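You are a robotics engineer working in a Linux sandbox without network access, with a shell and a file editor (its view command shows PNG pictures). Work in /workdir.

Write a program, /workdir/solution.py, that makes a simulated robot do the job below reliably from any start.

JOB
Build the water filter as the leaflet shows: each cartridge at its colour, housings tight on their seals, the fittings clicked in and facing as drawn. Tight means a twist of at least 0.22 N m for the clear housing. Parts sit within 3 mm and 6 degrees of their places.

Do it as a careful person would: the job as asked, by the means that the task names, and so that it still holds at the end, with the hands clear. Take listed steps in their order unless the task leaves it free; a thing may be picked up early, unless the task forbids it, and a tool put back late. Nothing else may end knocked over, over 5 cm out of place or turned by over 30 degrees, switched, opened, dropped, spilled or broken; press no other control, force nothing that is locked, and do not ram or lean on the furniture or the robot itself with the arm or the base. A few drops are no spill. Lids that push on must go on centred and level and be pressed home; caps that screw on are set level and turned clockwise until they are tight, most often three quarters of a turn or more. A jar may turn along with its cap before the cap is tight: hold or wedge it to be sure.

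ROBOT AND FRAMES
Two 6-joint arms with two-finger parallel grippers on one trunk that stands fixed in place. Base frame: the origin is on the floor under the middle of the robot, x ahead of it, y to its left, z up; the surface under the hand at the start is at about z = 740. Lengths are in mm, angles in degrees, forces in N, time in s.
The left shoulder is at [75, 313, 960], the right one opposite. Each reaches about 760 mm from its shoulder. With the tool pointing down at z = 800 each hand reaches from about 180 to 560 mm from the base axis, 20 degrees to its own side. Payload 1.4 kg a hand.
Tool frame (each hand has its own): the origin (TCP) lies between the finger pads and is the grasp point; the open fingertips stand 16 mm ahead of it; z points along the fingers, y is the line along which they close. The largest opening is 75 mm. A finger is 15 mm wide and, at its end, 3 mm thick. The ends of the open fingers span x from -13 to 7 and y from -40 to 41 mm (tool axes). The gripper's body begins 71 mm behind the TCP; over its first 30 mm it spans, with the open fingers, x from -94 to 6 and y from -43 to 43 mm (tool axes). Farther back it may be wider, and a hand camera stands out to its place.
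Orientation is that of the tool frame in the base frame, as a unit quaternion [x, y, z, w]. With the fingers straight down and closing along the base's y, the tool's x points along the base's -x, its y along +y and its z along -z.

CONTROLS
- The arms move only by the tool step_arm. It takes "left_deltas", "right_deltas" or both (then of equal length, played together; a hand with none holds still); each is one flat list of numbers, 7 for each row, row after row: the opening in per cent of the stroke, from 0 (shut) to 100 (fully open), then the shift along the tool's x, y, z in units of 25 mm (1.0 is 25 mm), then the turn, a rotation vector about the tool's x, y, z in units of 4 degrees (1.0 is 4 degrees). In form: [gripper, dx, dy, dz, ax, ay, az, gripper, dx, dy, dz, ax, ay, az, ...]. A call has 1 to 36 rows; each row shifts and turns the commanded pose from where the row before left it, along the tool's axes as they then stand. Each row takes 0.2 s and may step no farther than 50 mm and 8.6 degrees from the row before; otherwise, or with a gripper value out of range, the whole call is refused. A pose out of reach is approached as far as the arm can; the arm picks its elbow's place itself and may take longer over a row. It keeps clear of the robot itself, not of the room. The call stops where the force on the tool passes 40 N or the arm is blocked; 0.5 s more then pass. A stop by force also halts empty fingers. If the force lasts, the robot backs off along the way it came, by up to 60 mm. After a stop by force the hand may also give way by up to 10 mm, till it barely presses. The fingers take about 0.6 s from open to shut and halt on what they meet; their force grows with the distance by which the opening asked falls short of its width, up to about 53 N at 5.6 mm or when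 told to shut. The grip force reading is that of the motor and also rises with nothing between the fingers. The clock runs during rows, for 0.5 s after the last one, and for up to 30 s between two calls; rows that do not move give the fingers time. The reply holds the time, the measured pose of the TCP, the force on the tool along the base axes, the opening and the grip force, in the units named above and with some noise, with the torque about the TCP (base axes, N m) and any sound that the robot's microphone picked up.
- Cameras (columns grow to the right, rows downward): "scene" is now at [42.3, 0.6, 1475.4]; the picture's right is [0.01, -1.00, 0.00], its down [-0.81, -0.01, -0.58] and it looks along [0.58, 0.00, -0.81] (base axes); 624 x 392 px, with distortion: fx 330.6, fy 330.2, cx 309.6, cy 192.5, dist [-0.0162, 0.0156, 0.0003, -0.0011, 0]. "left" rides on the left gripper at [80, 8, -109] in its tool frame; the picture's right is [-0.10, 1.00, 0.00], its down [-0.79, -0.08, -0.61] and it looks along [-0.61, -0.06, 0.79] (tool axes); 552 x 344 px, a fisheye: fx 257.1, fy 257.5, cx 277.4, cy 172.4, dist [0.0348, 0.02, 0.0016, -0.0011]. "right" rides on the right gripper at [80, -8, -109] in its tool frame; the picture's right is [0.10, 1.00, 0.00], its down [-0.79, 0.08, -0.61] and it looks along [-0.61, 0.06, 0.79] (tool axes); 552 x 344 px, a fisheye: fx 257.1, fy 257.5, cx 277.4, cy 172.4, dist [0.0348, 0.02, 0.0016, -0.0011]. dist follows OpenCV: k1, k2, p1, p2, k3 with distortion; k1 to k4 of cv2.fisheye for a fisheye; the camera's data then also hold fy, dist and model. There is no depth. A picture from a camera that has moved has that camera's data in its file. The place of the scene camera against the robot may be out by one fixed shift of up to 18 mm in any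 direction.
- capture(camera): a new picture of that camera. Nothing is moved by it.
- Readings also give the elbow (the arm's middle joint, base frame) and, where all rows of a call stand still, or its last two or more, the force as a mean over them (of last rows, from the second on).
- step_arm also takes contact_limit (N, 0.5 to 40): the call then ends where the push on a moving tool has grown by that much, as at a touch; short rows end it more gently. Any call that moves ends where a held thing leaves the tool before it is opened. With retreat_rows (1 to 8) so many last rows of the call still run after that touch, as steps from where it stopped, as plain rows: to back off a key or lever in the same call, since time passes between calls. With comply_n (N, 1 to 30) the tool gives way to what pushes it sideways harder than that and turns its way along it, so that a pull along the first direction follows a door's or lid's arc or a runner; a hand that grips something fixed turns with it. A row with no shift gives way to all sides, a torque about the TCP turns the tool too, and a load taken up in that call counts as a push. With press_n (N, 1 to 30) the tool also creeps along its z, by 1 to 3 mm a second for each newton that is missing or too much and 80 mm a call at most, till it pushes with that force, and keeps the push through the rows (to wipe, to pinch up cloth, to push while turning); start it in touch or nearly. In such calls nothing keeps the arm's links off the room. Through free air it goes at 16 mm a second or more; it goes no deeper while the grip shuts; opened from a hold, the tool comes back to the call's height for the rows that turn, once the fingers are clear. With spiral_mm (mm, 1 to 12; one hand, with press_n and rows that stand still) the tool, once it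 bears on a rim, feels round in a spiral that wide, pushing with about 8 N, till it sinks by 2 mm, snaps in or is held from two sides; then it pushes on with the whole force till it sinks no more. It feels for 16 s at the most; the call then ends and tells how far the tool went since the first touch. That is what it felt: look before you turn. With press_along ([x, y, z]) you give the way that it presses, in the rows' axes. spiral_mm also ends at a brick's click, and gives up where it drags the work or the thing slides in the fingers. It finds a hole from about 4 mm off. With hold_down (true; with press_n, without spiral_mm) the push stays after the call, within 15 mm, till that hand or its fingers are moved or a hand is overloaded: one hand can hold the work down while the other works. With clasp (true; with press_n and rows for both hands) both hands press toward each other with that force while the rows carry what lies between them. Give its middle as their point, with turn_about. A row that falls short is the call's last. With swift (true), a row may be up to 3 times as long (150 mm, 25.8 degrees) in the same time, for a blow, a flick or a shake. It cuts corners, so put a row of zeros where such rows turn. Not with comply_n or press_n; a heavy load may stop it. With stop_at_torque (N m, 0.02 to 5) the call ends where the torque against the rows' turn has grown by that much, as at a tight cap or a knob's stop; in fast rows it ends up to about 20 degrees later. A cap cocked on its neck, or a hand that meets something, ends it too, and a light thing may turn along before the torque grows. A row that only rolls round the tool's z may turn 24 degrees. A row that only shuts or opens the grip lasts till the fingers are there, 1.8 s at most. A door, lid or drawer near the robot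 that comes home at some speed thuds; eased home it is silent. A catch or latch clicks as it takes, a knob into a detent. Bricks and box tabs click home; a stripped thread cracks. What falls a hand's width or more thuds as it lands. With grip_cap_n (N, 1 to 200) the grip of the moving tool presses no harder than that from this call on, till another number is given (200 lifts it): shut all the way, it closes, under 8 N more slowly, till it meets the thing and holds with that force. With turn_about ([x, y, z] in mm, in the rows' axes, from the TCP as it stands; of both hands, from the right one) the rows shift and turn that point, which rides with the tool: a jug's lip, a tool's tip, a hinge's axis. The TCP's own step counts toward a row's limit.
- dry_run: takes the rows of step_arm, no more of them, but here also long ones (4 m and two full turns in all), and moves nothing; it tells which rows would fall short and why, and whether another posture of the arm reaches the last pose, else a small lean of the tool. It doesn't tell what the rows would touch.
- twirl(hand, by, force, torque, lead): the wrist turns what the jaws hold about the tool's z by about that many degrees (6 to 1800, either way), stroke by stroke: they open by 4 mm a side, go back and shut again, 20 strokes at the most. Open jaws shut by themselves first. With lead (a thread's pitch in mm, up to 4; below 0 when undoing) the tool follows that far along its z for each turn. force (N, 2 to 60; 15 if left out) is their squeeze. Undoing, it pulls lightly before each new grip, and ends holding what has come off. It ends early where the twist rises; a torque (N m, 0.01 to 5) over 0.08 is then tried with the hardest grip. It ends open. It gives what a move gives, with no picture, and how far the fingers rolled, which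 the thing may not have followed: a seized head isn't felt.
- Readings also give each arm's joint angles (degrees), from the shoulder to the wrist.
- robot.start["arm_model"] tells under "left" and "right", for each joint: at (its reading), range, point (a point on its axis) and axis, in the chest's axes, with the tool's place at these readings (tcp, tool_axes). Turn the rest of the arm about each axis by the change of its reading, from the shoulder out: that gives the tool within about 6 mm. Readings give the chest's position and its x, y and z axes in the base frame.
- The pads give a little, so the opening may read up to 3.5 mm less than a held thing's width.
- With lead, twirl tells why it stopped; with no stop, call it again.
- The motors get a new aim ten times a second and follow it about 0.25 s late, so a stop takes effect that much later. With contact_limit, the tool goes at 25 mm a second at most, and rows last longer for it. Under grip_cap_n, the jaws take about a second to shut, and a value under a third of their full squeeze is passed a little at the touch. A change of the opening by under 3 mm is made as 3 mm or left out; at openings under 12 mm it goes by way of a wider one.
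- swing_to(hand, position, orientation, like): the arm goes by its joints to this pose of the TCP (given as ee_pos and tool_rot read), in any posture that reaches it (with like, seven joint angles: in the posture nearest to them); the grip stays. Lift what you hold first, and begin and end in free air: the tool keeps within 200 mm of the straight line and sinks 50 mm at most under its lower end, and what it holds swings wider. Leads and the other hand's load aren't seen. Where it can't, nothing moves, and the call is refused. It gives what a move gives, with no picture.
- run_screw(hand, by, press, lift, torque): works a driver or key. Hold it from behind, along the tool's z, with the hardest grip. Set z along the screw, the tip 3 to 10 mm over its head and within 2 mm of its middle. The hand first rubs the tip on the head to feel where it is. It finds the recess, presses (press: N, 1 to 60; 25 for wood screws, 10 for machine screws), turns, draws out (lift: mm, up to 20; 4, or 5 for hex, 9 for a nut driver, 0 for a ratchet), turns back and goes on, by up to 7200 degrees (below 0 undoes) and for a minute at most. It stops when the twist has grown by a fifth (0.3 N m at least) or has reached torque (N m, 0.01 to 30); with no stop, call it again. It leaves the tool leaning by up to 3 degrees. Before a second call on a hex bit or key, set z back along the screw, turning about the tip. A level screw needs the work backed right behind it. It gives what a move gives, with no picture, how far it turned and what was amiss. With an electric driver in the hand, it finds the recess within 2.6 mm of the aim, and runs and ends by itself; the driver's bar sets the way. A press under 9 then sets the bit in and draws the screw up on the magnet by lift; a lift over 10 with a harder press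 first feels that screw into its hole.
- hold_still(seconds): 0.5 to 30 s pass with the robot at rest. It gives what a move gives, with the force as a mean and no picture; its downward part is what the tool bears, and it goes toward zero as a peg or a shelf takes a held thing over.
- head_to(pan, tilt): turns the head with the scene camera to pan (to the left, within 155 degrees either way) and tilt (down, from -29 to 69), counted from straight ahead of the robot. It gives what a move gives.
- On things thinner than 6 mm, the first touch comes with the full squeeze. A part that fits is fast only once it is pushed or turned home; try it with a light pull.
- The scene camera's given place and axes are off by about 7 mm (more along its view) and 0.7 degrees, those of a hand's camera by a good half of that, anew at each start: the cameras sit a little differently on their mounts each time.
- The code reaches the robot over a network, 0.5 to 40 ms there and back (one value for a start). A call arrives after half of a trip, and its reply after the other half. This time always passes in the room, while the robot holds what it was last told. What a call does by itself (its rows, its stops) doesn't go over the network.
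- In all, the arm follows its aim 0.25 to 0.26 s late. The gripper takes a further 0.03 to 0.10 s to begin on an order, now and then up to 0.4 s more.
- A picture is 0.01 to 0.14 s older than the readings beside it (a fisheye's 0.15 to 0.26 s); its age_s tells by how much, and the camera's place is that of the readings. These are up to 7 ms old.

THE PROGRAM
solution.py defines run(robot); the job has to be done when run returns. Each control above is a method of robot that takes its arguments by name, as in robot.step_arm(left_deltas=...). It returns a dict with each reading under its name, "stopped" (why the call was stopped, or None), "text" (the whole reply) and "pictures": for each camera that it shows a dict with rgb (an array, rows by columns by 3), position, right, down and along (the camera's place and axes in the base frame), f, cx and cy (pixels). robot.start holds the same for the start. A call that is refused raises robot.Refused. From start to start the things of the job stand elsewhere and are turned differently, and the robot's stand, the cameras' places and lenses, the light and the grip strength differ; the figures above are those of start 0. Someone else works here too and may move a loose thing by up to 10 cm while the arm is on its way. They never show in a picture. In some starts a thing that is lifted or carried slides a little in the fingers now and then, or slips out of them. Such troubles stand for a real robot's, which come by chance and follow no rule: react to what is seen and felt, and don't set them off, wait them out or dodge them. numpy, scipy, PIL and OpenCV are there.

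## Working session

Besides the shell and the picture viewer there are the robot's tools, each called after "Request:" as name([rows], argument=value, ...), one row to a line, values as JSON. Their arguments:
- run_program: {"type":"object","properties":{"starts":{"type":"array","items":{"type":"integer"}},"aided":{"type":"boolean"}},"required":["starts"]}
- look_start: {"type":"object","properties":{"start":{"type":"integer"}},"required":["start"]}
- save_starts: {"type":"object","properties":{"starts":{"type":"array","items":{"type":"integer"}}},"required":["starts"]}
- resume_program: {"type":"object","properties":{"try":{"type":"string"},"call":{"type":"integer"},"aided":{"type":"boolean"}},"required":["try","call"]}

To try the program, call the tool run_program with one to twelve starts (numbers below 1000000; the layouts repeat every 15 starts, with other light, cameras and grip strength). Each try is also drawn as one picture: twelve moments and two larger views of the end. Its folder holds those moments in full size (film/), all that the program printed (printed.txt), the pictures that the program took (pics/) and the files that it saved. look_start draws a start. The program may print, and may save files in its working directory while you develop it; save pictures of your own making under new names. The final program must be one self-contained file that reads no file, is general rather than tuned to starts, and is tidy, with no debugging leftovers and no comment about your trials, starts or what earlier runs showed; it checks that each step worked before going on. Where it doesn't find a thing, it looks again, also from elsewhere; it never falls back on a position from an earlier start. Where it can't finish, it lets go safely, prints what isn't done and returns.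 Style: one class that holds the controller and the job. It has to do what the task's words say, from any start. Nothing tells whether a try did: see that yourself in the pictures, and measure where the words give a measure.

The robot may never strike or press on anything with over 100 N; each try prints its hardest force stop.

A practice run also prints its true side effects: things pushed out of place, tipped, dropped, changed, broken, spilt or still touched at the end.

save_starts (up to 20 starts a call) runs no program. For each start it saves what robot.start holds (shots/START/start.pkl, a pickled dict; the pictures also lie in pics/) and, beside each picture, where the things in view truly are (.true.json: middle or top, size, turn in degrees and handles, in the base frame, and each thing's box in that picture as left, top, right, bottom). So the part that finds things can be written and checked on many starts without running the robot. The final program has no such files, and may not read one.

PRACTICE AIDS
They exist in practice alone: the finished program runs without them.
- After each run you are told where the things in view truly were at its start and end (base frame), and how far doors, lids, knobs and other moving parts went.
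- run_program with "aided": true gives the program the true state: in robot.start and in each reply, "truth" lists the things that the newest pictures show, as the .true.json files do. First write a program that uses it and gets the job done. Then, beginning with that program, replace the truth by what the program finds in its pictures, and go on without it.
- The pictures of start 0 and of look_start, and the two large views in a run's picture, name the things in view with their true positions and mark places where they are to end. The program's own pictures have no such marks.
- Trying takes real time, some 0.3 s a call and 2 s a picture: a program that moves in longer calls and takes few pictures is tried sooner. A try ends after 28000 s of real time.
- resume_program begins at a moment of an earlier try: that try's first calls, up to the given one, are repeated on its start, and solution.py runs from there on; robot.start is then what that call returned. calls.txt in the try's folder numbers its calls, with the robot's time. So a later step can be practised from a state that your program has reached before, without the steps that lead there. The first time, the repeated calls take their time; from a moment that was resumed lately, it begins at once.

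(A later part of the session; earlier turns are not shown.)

View /workdir/tmp/w.png

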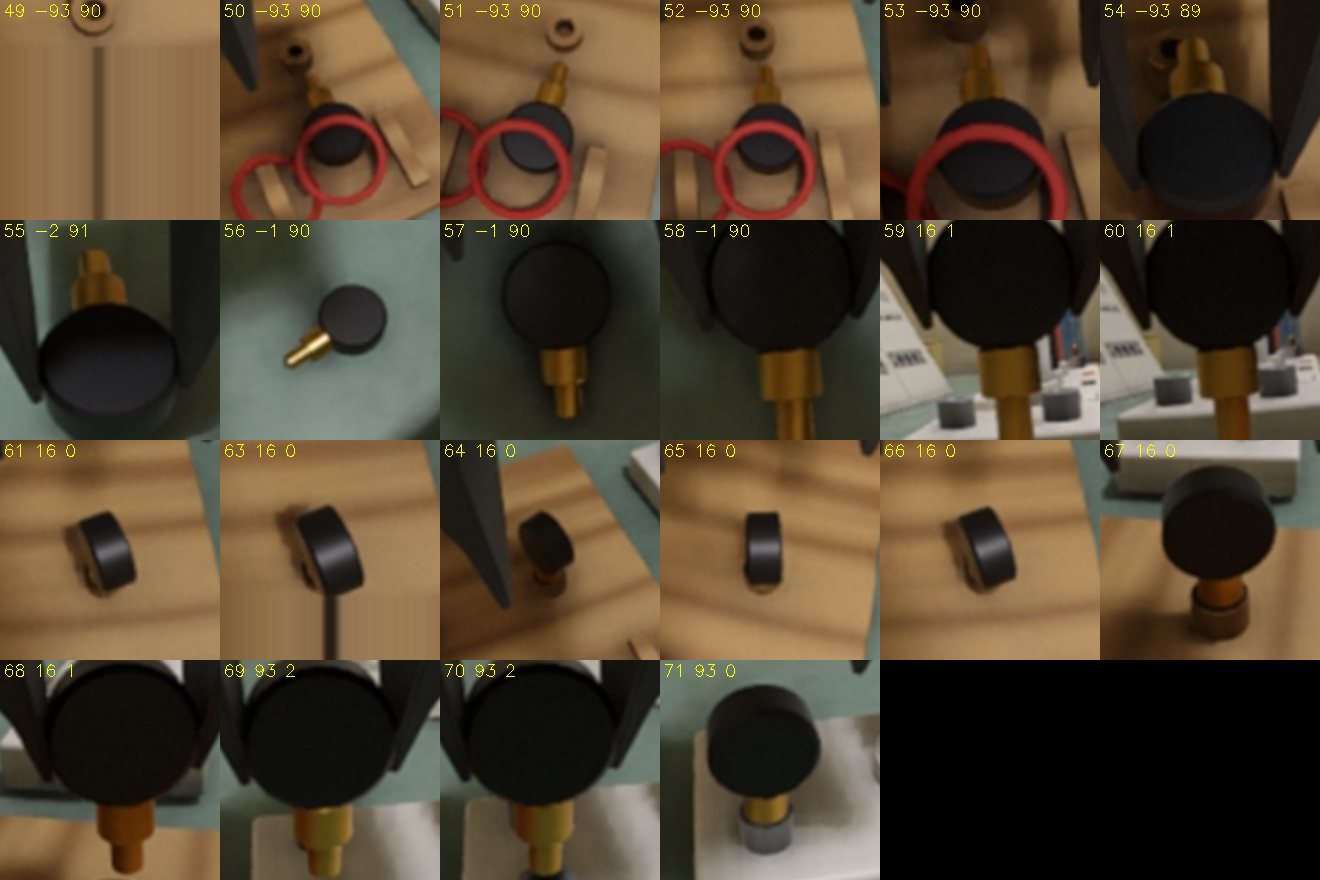

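```bash
cd /workdir; ls; wc -l src/*; cat build.sh
```

```text
__pycache__
ba.py
build.sh
bund.py
dbg.py
dev2.py
devb.py
devlib.py
fb.py
final.py
geo.py
kin.py
lg.sh
mdl.py
mock.py
mont.py
off.py
out.txt
pics
plot.py
runs
shots
solution.py
src
start0
t1.py
t10.py
t11.py
t12.py
t13.py
t14.py
t15.py
t16.py
t17.py
t2.py
t20.py
t21.py
t22.py
t23.py
t24.py
t25.py
t26.py
t27.py
t28.py
t29.py
t3.py
t30.py
t31.py
t32.py
t33.py
t34.py
t35.py
t36.py
t4.py
t40.py
t41.py
t42.py
t43.py
t44.py
t45.py
t46.py
t47.py
t48.py
t49.py
t5.py
t50.py
t51.py
t52.py
t53.py
t54.py
t55.py
t56.py
t57.py
t58.py
t59.py
t6.py
t60.py
t61.py
t62.py
t63.py
t7.py
t8.py
t9.py
tmp
vis.py
   86 src/a_geo.py
  106 src/b_shape.py
  147 src/c_parts.py
  156 src/d_vision.py
  180 src/e_arm.py
  307 src/m_class.py
  646 src/n_job.py
 1628 total
#!/bin/bash
cd /workdir; cat src/[a-z]_*.py > fb.py
```

```bash
cd /workdir; cat src/a_geo.py src/b_shape.py src/c_parts.py
```

```text
"""Builds the three-stage water filter with two arms, guided by the cameras.

Lengths are in mm, angles in degrees, forces in N and torques in N m. Poses are
4 x 4 matrices. Things are found by fitting models of their outlines to the
edges in a picture; the arms are calibrated against the filter base.
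"""
from contextlib import suppress
from itertools import product
from types import SimpleNamespace as Record

import cv2
import numpy as np
from scipy import ndimage
from scipy.spatial.transform import Rotation

# ---------------------------------------------------------------- geometry

UP = np.array([0.0, 0.0, 1.0])


def unit(v):
    v = np.asarray(v, float)
    return v / (np.linalg.norm(v, axis=-1, keepdims=True) + 1e-12)


def pose(at=(0, 0, 0), turn=(0, 0, 0)):
    """The pose with this place and this rotation vector."""
    T = np.eye(4)
    T[:3, :3] = cv2.Rodrigues(np.radians(np.asarray(turn, float)))[0]
    T[:3, 3] = at
    return T


def upright(x, y, z, yaw=0.0):
    return pose((x, y, z), (0, 0, yaw))


def inverse(T):
    return np.linalg.inv(T)


def carry(T, points):
    return np.asarray(points, float) @ T[:3, :3].T + T[:3, 3]


def nudge(T, step):
    """T shifted by step[:3] and turned about its own origin by step[3:], in the outer axes."""
    out = pose(turn=step[3:]) @ T
    out[:3, 3] = T[:3, 3] + step[:3]
    return out


def shifted(T, by):
    return nudge(T, np.r_[by, 0, 0, 0])


def gap(A, B):
    """The step for which nudge(A, step) is B."""
    turn = Rotation.from_matrix(B[:3, :3] @ A[:3, :3].T).as_rotvec()
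    return np.r_[B[:3, 3] - A[:3, 3], np.degrees(turn)]


def heading(v):
    return np.degrees(np.arctan2(v[1], v[0]))


def wrap(angle, period=360.0):
    return (angle + period / 2) % period - period / 2


def tilt(T):
    return np.degrees(np.arccos(np.clip(T[2, 2], -1, 1)))


def tool_at(at, yaw=0.0, pitch=0.0, lean=0.0):
    """A tool pose: fingers down, raised by pitch towards yaw, and leant about that direction."""
    return (upright(*at, yaw) @ pose(turn=(lean, 0, 0)) @ pose(turn=(0, -pitch, 0))
            @ np.diag([-1.0, 1.0, -1.0, 1.0]))


def between(A, B, step=25.0, turn=5.0):
    """Evenly spaced poses from just after A up to B."""
    d = gap(A, B)
    n = int(max(1, np.ceil(np.linalg.norm(d[:3]) / step), np.ceil(np.linalg.norm(d[3:]) / turn)))
    return [nudge(A, d * i / n) for i in range(1, n + 1)]


# ---------------------------------------------------------------- outline models
#
# A model is a table with one row for each bit of outline: a point, its tangent, the
# direction in which the edge faces, the radius by which it is rounded, how nearly the
# outline's normal must agree with that direction to be seen, and a colour cue. A cue
# weighs the step of log(r, g, b) from the outside to the inside; "any" takes its size.

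CUES = {"any": (0, 0, 0), "bright": (.33, .33, .33), "dark": (-.33, -.33, -.33),
        "blue": (-.6, 0, .6), "orange": (.6, 0, -.6), "red": (1, -1.4, .4),
        "ungreen": (1.3, -1.5, .2)}
CUE_WEIGHTS = np.array(list(CUES.values()), np.float32)


def bits(points, tangent, facing, radius, limit, cue, both_ways=True):
    n = len(points)
    rows = np.c_[points, np.broadcast_to(unit(tangent), (n, 3)), np.broadcast_to(unit(facing), (n, 3)),
                 np.tile([radius, limit, list(CUES).index(cue)], (n, 1))]
    if not both_ways:
        return rows
    back = rows.copy()
    back[:, 3:6] *= -1
    return np.r_[rows, back]


def spaced(a, b, n):
    return np.asarray(a, float) + np.outer((np.arange(n) + .5) / n, np.subtract(b, a))


def spokes(n):
    a = (np.arange(n) + .5) * 2 * np.pi / n
    return np.c_[np.cos(a), np.sin(a), 0 * a]


def rim(z, r, side, cue, n=36, fillet=0.0):
    """The upper (side 1) or lower (side -1) rim of a cylinder, where it is an outline."""
    d = spokes(n)
    return bits((r - fillet) * d + (z - side * fillet) * UP, np.cross(UP, d), d + side * UP, fillet, .72, cue)


def ring(z, r, cue, n=24, facing=0):
    """A circle drawn on a face; with facing 1 or -1, only its half nearer to that side of the view."""
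    d = spokes(n)
    return bits(r * d + z * UP, np.cross(UP, d), d + .6 * facing * UP, 0, .55 if facing else -2, cue, False)


def tube(a, b, r, cue, n):
    return bits(spaced(a, b, n), np.subtract(b, a), UP, r, -2, cue)


def wall(z0, z1, r, cue, n):
    return tube(z0 * UP, z1 * UP, r, cue, n)


def cylinder(z0, z1, r, cue, n=36, fillet=0.0):
    sides = max(1, int(round((z1 - z0) * n / (2 * np.pi * r) / 1.5)))
    return np.r_[rim(z1, r, 1, cue, n, fillet), rim(z0, r, -1, cue, n), wall(z0 + 1, z1 - 1 - fillet, r, cue, sides)]


def hoop(z, outer, inner, thickness, cue, n=40):
    """A flat ring with rounded edges."""
    d, r = spokes(n), thickness / 2
    return np.concatenate([bits(radius * d + z * UP, np.cross(UP, d), side * d, r, 0, cue)
                           for radius, side in ((outer - r, 1), (inner + r, -1))])


def bend(z, r, tube_radius, cue):
    """An arc of straight tubes that rises from the z axis and comes down at x = 2 r."""
    a = np.radians(np.arange(180, -31, -30))
    corners = np.c_[r + r * np.cos(a), 0 * a, z + r * np.sin(a)]
    return np.concatenate([tube(p, q, tube_radius, cue, 3) for p, q in zip(corners, corners[1:])])


def sides_of(a, b, z):
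    corners = np.array([[-a, -b, z], [a, -b, z], [a, b, z], [-a, b, z]], float)
    return zip(corners, np.roll(corners, -1, 0))


def patch(z, a, b, cue):
    return np.concatenate([bits(spaced(p, q, int(np.linalg.norm(q - p) / 4)), q - p, UP, 0, -2, cue, False)
                           for p, q in sides_of(a, b, z)])


def slab(z, a, b, side, fillet, cue):
    return np.concatenate([bits(spaced(p, q, int(np.linalg.norm(q - p) / 8)), q - p,
                                np.cross(unit(q - p), UP) + side * UP, fillet, .72, cue)
                           for p, q in sides_of(a - fillet, b - fillet, z - side * fillet)])


def put(T, *models):
    """The models joined and moved by T."""
    rows = np.concatenate(models)
    return np.c_[carry(T, rows[:, :3]), rows[:, 3:6] @ T[:3, :3].T, rows[:, 6:9] @ T[:3, :3].T, rows[:, 9:]]


def stand(T, solids):
    """Upright cylinders (x, y, z0, z1, r) that stand for those of a thing at T."""
    out = []
    for x, y, z0, z1, r in solids:
        ends = carry(T, [(x, y, z0), (x, y, z1)])
        if tilt(T) < 45:
            out.append((*ends[:, :2].mean(0), *np.sort(ends[:, 2]), r))
        else:
            out += [(x, y, z - r, z + r, r) for x, y, z in spaced(*ends, 1 + int((z1 - z0) / r / 2))]
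    return out


# ---------------------------------------------------------------- the kit
#
# A part's frame has its origin in the middle of its lower end and z along its axis. Like
# the base's, its x points to the right and its y to the back when it faces as drawn.

TABLE = 740.0
DECK, NECK_TOP, SOCKET_TOP = 32.0, 46.0, 46.6
NECKS = (-85.0, 0.0, 85.0)
SOCKETS = {"elbow": (-160, 30), "gauge": (-160, -28), "spout": (160, 30), "wheel": (160, -28)}

BASE = np.concatenate([
    slab(DECK, 190.2, 55, 1, 4.2, "ungreen"), slab(3.8, 190.2, 55, -1, 4.2, "ungreen"),
    put(pose((0, -42.5, 0)), patch(DECK, 17.7, 5.9, "dark")),
    put(pose((85, -42.5, 0)), patch(DECK, 17.8, 6.3, "orange")),
    *(put(pose((x, 0, 0)), cylinder(NECK_TOP, 60, 6.1, "blue", 15, 3.7), ring(44.3, 22, "bright", 27, -1))
      for x in NECKS),
    *(put(pose((*SOCKETS[name], 0)), rim(DECK, 10.1, -1, "dark", 21), wall(33, 44, 10.1, "dark", 4),
          ring(SOCKET_TOP, 4.8, "dark", 12)) for name in ("elbow", "gauge", "spout")),
    put(pose((*SOCKETS["wheel"], 0)), wall(49, 55, 3.8, "orange", 3), ring(45.5, 11.4, "dark", 23, -1))])

BASE_SOLIDS = [*((x, 0, DECK, top, r) for x in NECKS for top, r in ((NECK_TOP, 22), (60, 6))),
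               *((x, y, DECK, SOCKET_TOP, 10) for x, y in SOCKETS.values()), (*SOCKETS["wheel"], DECK, 57, 4)]

# The base and each hand's board of parts: half their length and width, and their height.
SIZES = {"base": (190, 55, DECK), "left": (120, 135, 12), "right": (120, 110, 12)}
FIXTURES = {name: BASE if name == "base" else np.r_[slab(z, a, b, 1, 2, "orange"), slab(0, a, b, -1, 2, "orange")]
            for name, (a, b, z) in SIZES.items()}
CALIBRATION_VIEWS = (  # the thing (None: the hand's board), x on it, distance, yaw, pitch and lean for the left hand
    ("base", -20, 330, -20, 15, 0), ("base", -70, 230, 0, 15, 0), ("base", -30, 230, -45, 25, 0),
    ("base", 60, 230, -45, 40, 0), ("base", 30, 240, -20, 35, 0), ("base", 0, 260, -20, 25, -15),
    ("base", 0, 260, -30, 20, 20), ("base", 0, 330, -10, 40, 0),
    (None, 0, 360, 30, 25, 0), (None, 0, 380, 0, 30, 0), (None, 0, 360, -35, 20, 0), (None, 0, 370, 0, 10, 0))


def cartridge(cue, radius):
    model = np.r_[rim(100, radius, 1, cue, fillet=1.5), rim(0, radius, -1, cue, fillet=2), wall(3, 97, radius, cue, 20)]
    return dict(model=model, hand="left", rest=12, grip=(0, 0, 78), squeeze=25, width=37, gape=62, entry=14, hop=4,
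                pitches=(40, 45, 35, 50, 55), solids=[(0, 0, 0, 100, 19)])


def stem(cue):
    return np.r_[wall(1, 10, 4.8, cue, 3), rim(.6, 4.8, -1, cue, 14)]


# For each kind of part: its outline, and that of the stem which shows only in the hand; the hand
# that takes it and its height at rest over the table; the point to grip, how far the pads' middle
# stays short of it, the width there, the opening beforehand and the force; the hand's pitches in
# the order of preference; the height over its seat at which it begins to go on, the step for
# feeling about there and the pushes that ease it on; its bulk as upright cylinders; the angles
# about its x axis at which it may lie after a fall.
ACROSS, FRONT = pose(turn=(0, -90, 0)), pose(turn=(90, 0, 0))
USUAL = dict(round=True, clicks=False, stem=BASE[:0], droop=0, depth=3, squeeze=200, weight=0, entry=12.6, hop=2,
             pushes=(2, 4), rolls=(-90,), least_pitch=0)
KINDS = {name: Record(**{**USUAL, "name": name, **facts}) for name, facts in {
    "seal": dict(
        model=hoop(2, 27.9, 22.7, 4, "red"),
        hand="left", rest=20, grip=(0, 0, 2), depth=9, width=56, gape=72, squeeze=6, pitches=(30, 20, 40, 50),
        entry=14, solids=[(0, 0, 0, 4, 28)], rolls=(-14,)),
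    "white cartridge": cartridge("any", 19),
    "black cartridge": cartridge("dark", 18.6),
    "orange cartridge": cartridge("red", 18.8),
    "housing": dict(
        model=np.r_[rim(0, 27.2, -1, "blue", 48), wall(2, 9, 27.2, "blue", 3), wall(16, 105, 26, "any", 16),
                    ring(110.7, 26.4, "blue", 48, -1), rim(114, 26.4, 1, "blue", 48),
                    wall(119, 131, 16.4, "blue", 4), rim(132, 16.4, 1, "blue", 30), ring(132.8, 16, "any", 30, -1)],
        hand="right", rest=12, grip=(0, 0, 84), depth=4, width=52, gape=68, weight=1, pitches=(40, 45, 35, 50, 55),
        entry=104, hop=5, solids=[(0, 0, 0, 116, 27.5), (0, 0, 116, 134, 17)]),
    "spout": dict(
        model=np.r_[rim(14.5, 9.1, -1, "any", 20), wall(16, 42, 9.1, "any", 8), ring(45, 9.1, "any", 20, -1),
                    wall(52, 112, 4.3, "any", 16), bend(114.3, 28, 4.3, "any")],
        stem=stem("any"), round=False, clicks=True, rolls=(-90, 90), droop=2.6,
        hand="right", rest=14, grip=(28, 0, 110), width=65, gape=75, pitches=(20, 25, 30),
        solids=[(0, 0, 0, 50, 9.5), (0, 0, 50, 125, 4), (12, 0, 122, 144, 9), (29, 0, 135, 148, 10),
                (46, 0, 122, 144, 9), (56, 0, 98, 125, 5)]),
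    "elbow": dict(
        model=np.r_[rim(41.5, 9, 1, "any", 24), ring(41.5, 9, "any", 24, -1), wall(16, 40, 9, "any", 8),
                    rim(14.6, 9, -1, "any", 24),
                    put(pose((0, 0, 34.4)) @ ACROSS, wall(11, 21, 8, "any", 4), cylinder(22.5, 26, 5.7, "blue", 16))],
        stem=stem("any"), round=False, clicks=True, rolls=(-90, 90),
        hand="left", rest=14, grip=(-8.5, 0, 35), width=34, gape=50, pitches=(20, 30, 40),
        solids=[(0, 0, 0, 44, 9), (-17, 0, 26, 43, 9)]),
    "gauge": dict(
        model=np.r_[wall(15, 23, 8.3, "orange", 3), rim(14, 8.3, -1, "orange", 20),
                    put(pose((0, 0, 46)) @ FRONT, rim(-8.5, 19.5, -1, "dark"), wall(-7, 7, 19.5, "dark", 4),
                        ring(8.8, 18.3, "bright", 36), ring(9.3, 1.7, "dark", 6))],
        stem=stem("orange"), round=False, clicks=True, rolls=(-90, 90),
        hand="left", rest=14, grip=(0, 0, 46), width=39, gape=56, pitches=(30, 20, 40),
        solids=[(0, 0, 0, 66, 10), (-11, 0, 30, 62, 10), (11, 0, 30, 62, 10)]),
    "wheel": dict(
        model=np.r_[rim(0, 10.5, -1, "blue", 24), wall(1, 12, 10.5, "blue", 3), rim(14, 16.2, -1, "blue"),
                    wall(15, 24, 16.2, "blue", 3), rim(25, 15.4, 1, "any"), ring(25, 15.4, "any", 36, -1)],
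        clicks=True, hand="right", rest=12, grip=(0, 0, 19), depth=7, width=33, gape=54, pitches=(20, 30, 40),
        entry=11, pushes=(2, 4, 7, 10, 13, 16), solids=[(0, 0, 0, 25, 17)], rolls=(-67,)),
}.items()}
KNOB = Record(**{**vars(KINDS["housing"]), "grip": (0, 0, 129.5), "depth": 9, "width": 33, "gape": 56})
LYING_SPOUT = Record(**{**vars(KINDS["spout"]), "grip": (0, 0, 68), "width": 8.6, "gape": 40, "least_pitch": 70})

LEAFLET = [  # step by step, what goes where on the base
    [("seal", (x, 0, DECK)) for x in NECKS[::-1]],
    [(colour + " cartridge", (x, 0, NECK_TOP)) for colour, x in zip(("orange", "black", "white"), NECKS[::-1])],
    [("housing", (x, 0, 42)) for x in NECKS],
    [(name, (*SOCKETS[name], 34)) for name in ("spout", "elbow")],
    [("wheel", (*SOCKETS["wheel"], 46)), ("gauge", (*SOCKETS["gauge"], 34))]]
STEPS = [item for step in LEAFLET for item in step]
THREAD_DEPTH, THREAD_TURN, TIGHT_TORQUE = 6.0, 730.0, .35
HOPS = [(0, 0), (1, 0), (-1, 0), (0, 1), (0, -1), (2, 0), (-2, 0), (1, 1), (-1, -1), (1, -1), (-1, 1)]
TRIES = 5
HOLDER_TOP, HALF_ROOM = 26.0, 595.0
FREE_SPOTS = [(255, 185), (230, 215), (220, 160), (280, 150)]    # on the table before the base, for the left hand


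def middle(kind):
    return kind.model[:, :3].mean(0)


def fallen(T):
    return tilt(T) > 8


def settled(kind, T):
    """The pose of a part for gripping it: as it lies, or set straight if it stands."""
    if fallen(T):
        return T
    T = T @ pose((0, 0, 7), (0, -kind.droop, 0)) @ pose((0, 0, -7))
    return upright(*T[:3, 3], heading(T[:3, 0]))


def lying(kind, x, y, ground, yaw, roll):
    """The pose of a part that lies on the ground with its middle over x, y."""
    _, _, _, length, radius = kind.solids[0]
    tipped = pose(turn=(roll, 0, 0))
    return upright(x, y, ground + np.abs(tipped[2, 1:3]) @ (radius, length / 2), yaw) @ tipped @ pose(-middle(kind))


def bulk(kind):
    """Points on a part's surface."""
    return np.concatenate([r * spokes(10) + (x, y, z) for x, y, z0, z1, r in kind.solids
                           for z in np.linspace(z0, z1, 2 + int((z1 - z0) / 30))])


def leeway(kind, T, shift, rise, tip, turn):
    """The covariance of a part's pose, from the sigmas of its shifts and of its turns about its middle."""
    if not fallen(T):
        return np.array([shift, shift, rise, .5, .5, .01 if kind.round else turn])
    play = lever(T[:3, 3] - carry(T, middle(kind))) * (shift, shift, rise, tip, tip, turn)
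    return play @ play.T
```

```bash
cd /workdir; cat src/d_vision.py src/e_arm.py
```

```text
# ---------------------------------------------------------------- pictures


def make_view(picture, camera, hidden=None):
    """A picture made ready for fitting; camera is its pose and hidden marks pixels to leave out."""
    rgb = picture["rgb"].astype(np.float32)
    return Record(lens=picture, camera=camera, solids=[], rgb=cv2.GaussianBlur(rgb, (0, 0), .7),
                  log=np.log(cv2.GaussianBlur(rgb, (0, 0), 1.0) + 12),
                  hidden=np.zeros(rgb.shape[:2], bool) if hidden is None else hidden)


def project(view, points):
    X = (np.asarray(points, float) - view.camera[:3, 3]) @ view.camera[:3, :3]
    lens, d = view.lens, view.lens["dist"]
    if lens["model"] == "fisheye":
        r = np.hypot(X[..., 0], X[..., 1]) + 1e-12
        a = np.arctan2(r, X[..., 2])
        s = a * a
        k = a * (1 + s * (d[0] + s * (d[1] + s * (d[2] + s * d[3])))) / r
        x, y = X[..., 0] * k, X[..., 1] * k
    else:
        depth = np.maximum(X[..., 2], 1.0)
        a, b = X[..., 0] / depth, X[..., 1] / depth
        s = np.minimum(a * a + b * b, 4.0)
        k = 1 + s * (d[0] + s * (d[1] + s * d[4]))
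        x = a * k + 2 * d[2] * a * b + d[3] * (s + 2 * a * a)
        y = b * k + 2 * d[3] * a * b + d[2] * (s + 2 * b * b)
    return np.stack([lens["f"] * x + lens["cx"], lens["fy"] * y + lens["cy"]], -1)


def sample(image, pixels):
    flat = pixels.reshape(-1, pixels.shape[-2], 2).astype(np.float32)
    out = cv2.remap(image, flat, None, cv2.INTER_LINEAR, borderMode=cv2.BORDER_REPLICATE)
    return out.reshape(pixels.shape[:-1] + image.shape[2:])


def in_sight(view, pixels):
    height, width = view.hidden.shape
    u, v = np.round(pixels[..., 0]).astype(int), np.round(pixels[..., 1]).astype(int)
    inside = (u > 4) & (u < width - 5) & (v > 4) & (v < height - 5)
    return inside & ~view.hidden[np.clip(v, 0, height - 1), np.clip(u, 0, width - 1)]


def unblocked(view, points):
    """Which points no upright cylinder (x, y, z0, z1, r) of the view's solids covers; its own outline shows."""
    eye = view.camera[:3, 3]
    ray = points - eye
    free = np.ones(len(points), bool)
    fall = np.where(np.abs(ray[:, 2]) < 1e-6, 1e-6, ray[:, 2])
    for x, y, z0, z1, r in view.solids:
        span = np.clip(np.sort([(z0 + .5 - eye[2]) / fall, (z1 - .5 - eye[2]) / fall], axis=0), 0, 1)
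        to_axis = np.array([x, y]) - eye[:2]
        near = np.clip(ray[:, :2] @ to_axis / (np.sum(ray[:, :2] ** 2, 1) + 1e-9), *span)
        free &= (span[1] <= span[0]) | (np.linalg.norm(near[:, None] * ray[:, :2] - to_axis, axis=1) > r - 1)
    return free


def contour(view, model, T):
    """The model's outline points at pose T, their normals and tangents, and which of them show."""
    rows = put(T, model)
    ray, tangent, radius = rows[:, :3] - view.camera[:3, 3], rows[:, 3:6], rows[:, 9:10]
    across = np.cross(ray, tangent)
    s = np.clip(radius / (np.linalg.norm(across, axis=1, keepdims=True) + 1e-9), 0, .9)
    back = -unit(ray - tangent * np.sum(ray * tangent, 1, keepdims=True))
    normal = unit(across) * np.sqrt(1 - s * s) + back * s
    shows = np.sum(normal * rows[:, 6:9], 1) > rows[:, 10]
    return rows[:, :3] + radius * normal, normal, tangent, shows


def on_picture(view, points, normal, tangent):
    """Pixels of outline points, and the outward directions there."""
    pixels = project(view, points)
    along = unit(project(view, points + .2 * tangent) - pixels)
    out = np.stack([along[..., 1], -along[..., 0]], -1)
    return pixels, out * np.sign(np.sum(out * (project(view, points + .2 * normal) - pixels), -1, keepdims=True))


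def contrast(step, cue):
    """How well steps of log colour (points first) agree with the points' cues."""
    shape = (-1,) + (1,) * (step.ndim - 2)
    directed = np.sum(step * CUE_WEIGHTS[cue].reshape(shape + (3,)), -1)
    return np.where(cue.reshape(shape) == 0, .5 * np.linalg.norm(step, axis=-1), directed)


def find_edges(view, pixels, out, cue, reach):
    """Offset along out of the best edge within reach of each pixel, and its weight."""
    s = np.arange(-reach - 2, reach + 2.01, .5)
    line = pixels[:, None] + out[:, None] * s[:, None]
    side = 1.2 * np.c_[-out[:, 1], out[:, 0]][:, None]
    log, rgb = (sum(sample(image, line + k * side) for k in (-1, 0, 1)) / 3 for image in (view.log, view.rgb))
    s, rows = s[2:-2], np.arange(len(pixels))
    strength = contrast(log[:, :-4] - log[:, 4:], cue)
    merit = np.minimum(strength, .25 + .15 * strength) * np.exp(-.5 * (s / (1.2 * reach)) ** 2)
    k = np.argmax(merit[:, 2:-2], 1) + 2
    colour = unit(rgb[rows, k - 2] - rgb[rows, k + 6 - (k + 6 >= rgb.shape[1]) * 2])
    slope = np.einsum("nkc,nc->nk", rgb[:, :-4] - rgb[:, 4:], colour)
    nearby = np.abs(np.arange(len(s)) - k[:, None]) <= 3
    j = np.clip(np.argmax(np.where(nearby, slope, -1e9), 1), 1, len(s) - 2)
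    a, b, c = slope[rows, j - 1], slope[rows, j], slope[rows, j + 1]
    offset = s[j] + .5 * np.clip(.5 * (a - c) / np.minimum(a - 2 * b + c, -1e-6), -1, 1)
    peak = (b >= a) & (b >= c) & (b > 0)
    return offset, peak * np.clip((strength[rows, k] - .035) / .08, 0, 1)


def measure(view, model, T, reach):
    """The visible outline against the picture: offsets, weights and their slopes by nudges of T."""
    points, normal, tangent, shows = contour(view, model, T)
    pixels, out = on_picture(view, points, normal, tangent)
    rows = np.flatnonzero(shows & in_sight(view, pixels) & unblocked(view, points))
    points, pixels, out = points[rows], pixels[rows], out[rows]
    offset = weight = np.zeros(0)
    if len(rows):
        offset, weight = find_edges(view, pixels, out, model[rows, 11].astype(int), reach)
    G = np.stack([np.sum((project(view, points + .05 * e) - pixels) * out, 1) / .05 for e in np.eye(3)], 1)
    return Record(rows=rows, pixels=pixels, out=out, offset=offset, weight=weight,
                  slopes=np.c_[G, np.radians(np.cross(points - T[:3, 3], G))])


def fit(views, model, T, spread, reaches=(6, 4, 3, 2, 2), expected=None):
    """Refines the pose T. spread tells how far it may be from the expected one (six sigmas or a covariance)."""
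    expected = T if expected is None else expected
    spread = np.asarray(spread, float)
    prior = .5 * (np.diag(spread ** -2) if spread.ndim == 1 else np.linalg.inv(spread))
    for reach in reaches:
        seen = [measure(view, model, T, reach) for view in views]
        J, offset, weight = (np.concatenate([getattr(m, k) for m in seen]) for k in ("slopes", "offset", "weight"))
        step, drawn = np.zeros(6), prior @ gap(T, expected)
        for width in (.7, .6, .4, .3, .3):
            w = weight / (1 + ((offset - J @ step) / (width * reach)) ** 2) ** 2
            information = J.T @ (J * w[:, None])
            step = np.linalg.solve(information + prior, J.T @ (w * offset) + drawn)
        T = nudge(T, step)
    hits = np.sum(weight * np.exp(-.5 * ((offset - J @ step) / .7) ** 2))
    return Record(pose=T, hits=hits, share=hits / max(len(offset), 1), count=len(offset), information=information)


def scan(view, model, poses, span, step, keep=5):
    """The best fitting of all level shifts, up to span, of these poses."""
    ticks = np.arange(-span, span + .1, step)
    grid = np.stack([*np.meshgrid(ticks, ticks), np.zeros((len(ticks),) * 2)], -1).reshape(-1, 3)
    image = cv2.GaussianBlur(view.log, (0, 0), 1.0)
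    found = []
    for T in poses:
        points, normal, tangent, shows = contour(view, model, T)
        rows = np.flatnonzero(shows)
        rows = rows[np.linspace(0, len(rows) - 1, min(len(rows), 70)).astype(int)]
        out = on_picture(view, points[rows], normal[rows], tangent[rows])[1][:, None] * 2.0
        pixels = project(view, points[rows, None] + grid)
        agree = contrast(sample(image, pixels - out) - sample(image, pixels + out), model[rows, 11].astype(int))
        score = np.mean(in_sight(view, pixels) * np.clip(agree / .2, -.5, 1), 0).reshape(len(ticks), -1)
        peaks = np.flatnonzero(score == ndimage.maximum_filter(score, 5))
        found += [(score.flat[i], T, grid[i]) for i in peaks[np.argsort(-score.flat[peaks])[:keep]]]
    found.sort(key=lambda f: -f[0])
    return [shifted(T, by) for _, T, by in found[:keep]]


# ---------------------------------------------------------------- the arms

JOINTS = [0, 1, 3, 4, 5, 6]
STIFFNESS = np.array([1.4, 1.4, 1.4, .175, .175, .175])    # motor torque for a degree of lag
FRICTION = np.array([.2, .8, .45, .5, .42, .25])           # lag of a moving joint
WRIST_LAG = 8.5                                            # with more, the arm counts as blocked
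FLEX = .25                                                 # by how much a newton makes the tool read too low
BACKLASH = np.array([-.15, -.06, -.02, -.05, -.06, -.08])
USUAL_ERRORS = np.r_[np.zeros(12), 0, .07, .03, .25, .6, 0, 0, 0, 0, 0, -.9, 0]
ERROR_SPREAD = np.r_[2, 1.5, 1.5, 2.5, 2.5, 2.5, 4, 4, 4, .4, .4, .4,
                     .01, .05, .05, .25, .25, .01, 9, 4, 3, .4, .5, .5]
FINGERTIP = np.array([6.5, 0, 15])
FINGER_EDGE = np.array([[-41.75, 1.48, -27], [-6.33, -.2, 13.78], [6.51, 0, 14.96],
                        [6.68, 2.59, 14.72], [6.63, 7.38, -11.88], [6.93, 22.9, -50]])


def make_arm(start, hand):
    model, side = start["arm_model"][hand], 1 if hand == "left" else -1
    chest = np.array(start["chest position"])
    home = pose(model["tcp"] + chest)
    home[:3, :3] = Rotation.from_matrix(np.transpose(model["tool_axes"])).as_matrix()
    camera = pose((80, 8 * side, -109.5))
    camera[:3, :3] = Rotation.from_matrix(np.transpose(
        [[-.0975 * side, .9952, 0], [-.7873, -.0772 * side, -.6117], [-.6088, -.0597 * side, .7911]])).as_matrix()
    zero = np.array(model["at"])[JOINTS]
    arm = Record(name=hand, side=side, zero=zero, limits=np.array(model["range"])[JOINTS], home=home,
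                 points=np.array(model["point"])[JOINTS] + chest, axes=unit(np.array(model["axis"])[JOINTS]),
                 camera=camera, joints=zero.copy(), aim=zero.copy(), way=np.zeros(6),
                 opening=75.0, width=75.0, held=None)
    set_errors(arm, USUAL_ERRORS)
    return arm


def chain(arm, joints):
    """The tool's pose and the joints' points and axes."""
    T, points, axes = np.eye(4), np.zeros((6, 3)), np.zeros((6, 3))
    for i in range(6):
        points[i], axes[i] = carry(T, arm.points[i]), T[:3, :3] @ arm.axes[i]
        turn = pose(turn=arm.axes[i] * (joints[i] - arm.zero[i]))
        turn[:3, 3] = arm.points[i] - turn[:3, :3] @ arm.points[i]
        T = T @ turn
    return T @ arm.home, points, axes


def jacobian(arm, joints):
    """The tool's pose, and its nudge for a degree of each joint."""
    T, points, axes = chain(arm, joints)
    return T, np.c_[np.radians(np.cross(axes, T[:3, 3] - points)), axes].T


def solve(arm, target, joints):
    """Joint angles for a tool pose, found from these on, and by how much they miss it."""
    scale = np.array([1, 1, 1, 3, 3, 3.0])
    for _ in range(40):
        T, J = jacobian(arm, joints)
        error, J = gap(T, target) * scale, J * scale[:, None]
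        if np.linalg.norm(error) < .02:
            break
        step = np.linalg.solve(J.T @ J + .01 * np.eye(6), J.T @ error)
        joints = np.clip(joints + step * min(1, 20 / np.abs(step).max()), *arm.limits.T)
    return joints, np.linalg.norm(error)


def weight_torques(arm, joints):
    T, points, axes = chain(arm, joints)
    middles = np.r_[(points[1:4] + points[2:5]) / 2, [points[5], carry(T, (-35, 0, -85))]]
    weights = np.outer([1.3, 1.0, .4, .4, .7], -9.81 * UP)
    return np.array([np.sum(np.cross(middles - points[j], weights)[max(0, j - 1):], 0) @ axes[j] / 1000
                     for j in range(6)])


def pushing_lag(arm, joints, point, force):
    """The joints' lag with which the tool's point pushes down, leaning ahead where the wrist is too weak."""
    tool, J = jacobian(arm, joints)
    per_newton = np.degrees(lever(tool[:3, :3] @ point) @ J)[:3] / 1000 / STIFFNESS
    down, ahead = -force * per_newton[2], unit(tool[:3, 2] * (1, 1, 0)) @ per_newton
    return down + ahead * max(0, down[3] - WRIST_LAG) / max(-ahead[3], .3)


def misreading(errors, torques, way):
    """True joint angles less the read ones."""
    return errors[:6] + errors[12:18] * torques + BACKLASH * way


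def meets_trunk(arm, joints):
    """Whether the arm is folded so far that the hand or its camera comes too near the trunk."""
    ends = carry(chain(arm, joints - arm.errors[:6])[0], [(85, 0, -122), (-85, 0, -80)]) - arm.points[0]
    return any(x < 129 if z < -25 else np.hypot(x, y) < 95 for x, y, z in ends)


def finger_model(width):
    rows = []
    for side in (1, -1):
        edge = FINGER_EDGE * (1, side, 1) + (0, side * width / 2, 0)
        rows += [bits(spaced(a, b, n), (a - b) * side, UP, 0, -2, "dark", False)
                 for a, b, n in zip(edge, edge[1:], (16, 3, 1, 10, 14))]
    return np.concatenate(rows)


def gripper_cover(view, tool, width):
    """The pixels that the camera's own gripper covers."""
    finger = np.r_[FINGER_EDGE, [[7, 29, -58], [7, 20, -70], [-60, 2, -55], [7, 0, -60]]]
    body = np.array(list(product((-70, 7), (-48, 48), (-68, -100))), float)
    cover = np.zeros(view.hidden.shape, np.uint8)
    for corners in (finger + (0, width / 2, 0), finger * (1, -1, 1) - (0, width / 2, 0), body):
        lines = np.concatenate([spaced(a, b, 8) for a in corners for b in corners])
        hull = cv2.convexHull(project(view, carry(tool, lines)).round().astype(np.int32))
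        cv2.fillConvexPoly(cover, hull, 1)
    return cv2.dilate(cover, np.ones((7, 7), np.uint8)) > 0


def gripper_points(width):
    """Points on the surface of the hand, its camera and the wrist, in the tool's frame."""
    corners = [[-6.3, 0, 14], [6.6, 0, 15], [6.6, 2.6, 15], [6.6, 7.4, -12], [7, 23, -50], [7, 29, -58], [-45, 27, -58],
               [-92, 25, -58], [-92, 2, -48], [-60, 2, -40], [-42, 1.5, -27], [-6.3, 3, 14], [-30, 20, -45]]
    finger = np.concatenate([np.linspace(a, b, 4) for a, b in zip(corners, corners[1:])]) + (0, width / 2, 0)
    body = list(product(np.linspace(-94, 6, 6), np.linspace(-43, 43, 5), (-66, -90)))
    wrist = np.concatenate([32 * spokes(8) + (x, 0, z) for x, z in ((-43, -115), (-43, -150), (-43, -195), (-105, -145))])
    camera = np.r_[list(product((65, 100), (-21, 0, 21), (-105, -134))), spaced((-10, 0, -121), (65, 0, -121), 5)]
    return np.r_[finger, finger * (1, -1, 1), body, wrist, camera]


def set_errors(arm, errors):
    """errors: joint offsets, the camera's seat, extra flex and the arm's mounting, six numbers each."""
    root = pose(arm.points[0])
    mounting = nudge(root, errors[18:]) @ inverse(root)
    arm.errors, arm.seat = errors, nudge(arm.camera, errors[6:12])
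    arm.true = Record(zero=arm.zero, limits=arm.limits, home=mounting @ arm.home,
                      points=carry(mounting, arm.points), axes=arm.axes @ mounting[:3, :3].T)


def lever(offset):
    """Turns a nudge of a body about one point into the nudge of a point that far from it."""
    out = np.eye(6)
    out[:3, 3:] = np.radians(np.cross(np.eye(3), offset)).T
    return out


def sighting(arm, camera, found, thing):
    """What the fit of a thing on the table (or, with None, of the fingers) tells about the arm."""
    scatter = lever(found.pose[:3, 3] - camera[:3, 3]) * (np.repeat((.3, .1), 3) if thing else np.repeat((.1, .03), 3))
    noise = .25 * np.linalg.inv(found.information + 1e-4 * np.eye(6)) + scatter @ scatter.T
    return Record(arm=arm, joints=arm.joints, way=arm.way, torques=weight_torques(arm, arm.joints), thing=thing,
                  seen=inverse(camera) @ found.pose, camera=camera, pose=found.pose, misfit=0.0,
                  whiten=np.linalg.cholesky(np.linalg.inv(noise)).T)


def calibrate(arms, sightings, things):
    """Fits the arms' errors and the things' poses on the table to the sightings."""
    of_arm = {arm.name: 24 * i for i, arm in enumerate(arms)}
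    of_thing = {name: 24 * len(arms) + 3 * i for i, name in enumerate(things)}
    size = 24 * len(arms) + 3 * len(things) + 1
    for _ in range(4):
        table = next(iter(things.values()))[2, 3]
        H = np.diag(np.r_[np.tile(ERROR_SPREAD, len(arms)), np.tile((200, 200, 30), len(things)), 1.0] ** -2)
        b = H @ np.r_[np.ravel([USUAL_ERRORS - arm.errors for arm in arms]), np.zeros(3 * len(things)), TABLE - table]
        for s in sightings:
            arm, J, i = s.arm, np.zeros((6, size)), of_arm[s.arm.name]
            tool, thing = np.eye(4), np.eye(4)
            if s.thing:
                tool, by_joint = jacobian(arm.true, s.joints + misreading(arm.errors, s.torques, s.way))
                thing = things[s.thing]
                by_joint = lever(thing[:3, 3] - tool[:3, 3]) @ by_joint
                J[:, i:i + 6], J[:, i + 12:i + 18] = by_joint, by_joint * s.torques
                J[:, i + 18:i + 24] = lever(thing[:3, 3] - arm.true.points[0])
                J[[0, 1, 5, 2], [*range(of_thing[s.thing], of_thing[s.thing] + 3), -1]] = -1
            camera = tool @ arm.seat
            J[:, i + 6:i + 12] = lever(thing[:3, 3] - camera[:3, 3]) @ np.kron(np.eye(2), tool[:3, :3])
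            J, error = s.whiten @ J, s.whiten @ gap(camera @ s.seen, thing)
            s.misfit = np.linalg.norm(error)
            weight = 1 / np.sqrt(1 + (s.misfit / 4) ** 2)
            H, b = H + weight * J.T @ J, b + weight * J.T @ error
        step = np.linalg.solve(H, b)
        for arm in arms:
            set_errors(arm, arm.errors + step[of_arm[arm.name]:][:24])
        for name in things:
            x, y, yaw = step[of_thing[name]:][:3]
            things[name] = nudge(things[name], (x, y, step[-1], 0, 0, yaw))
```

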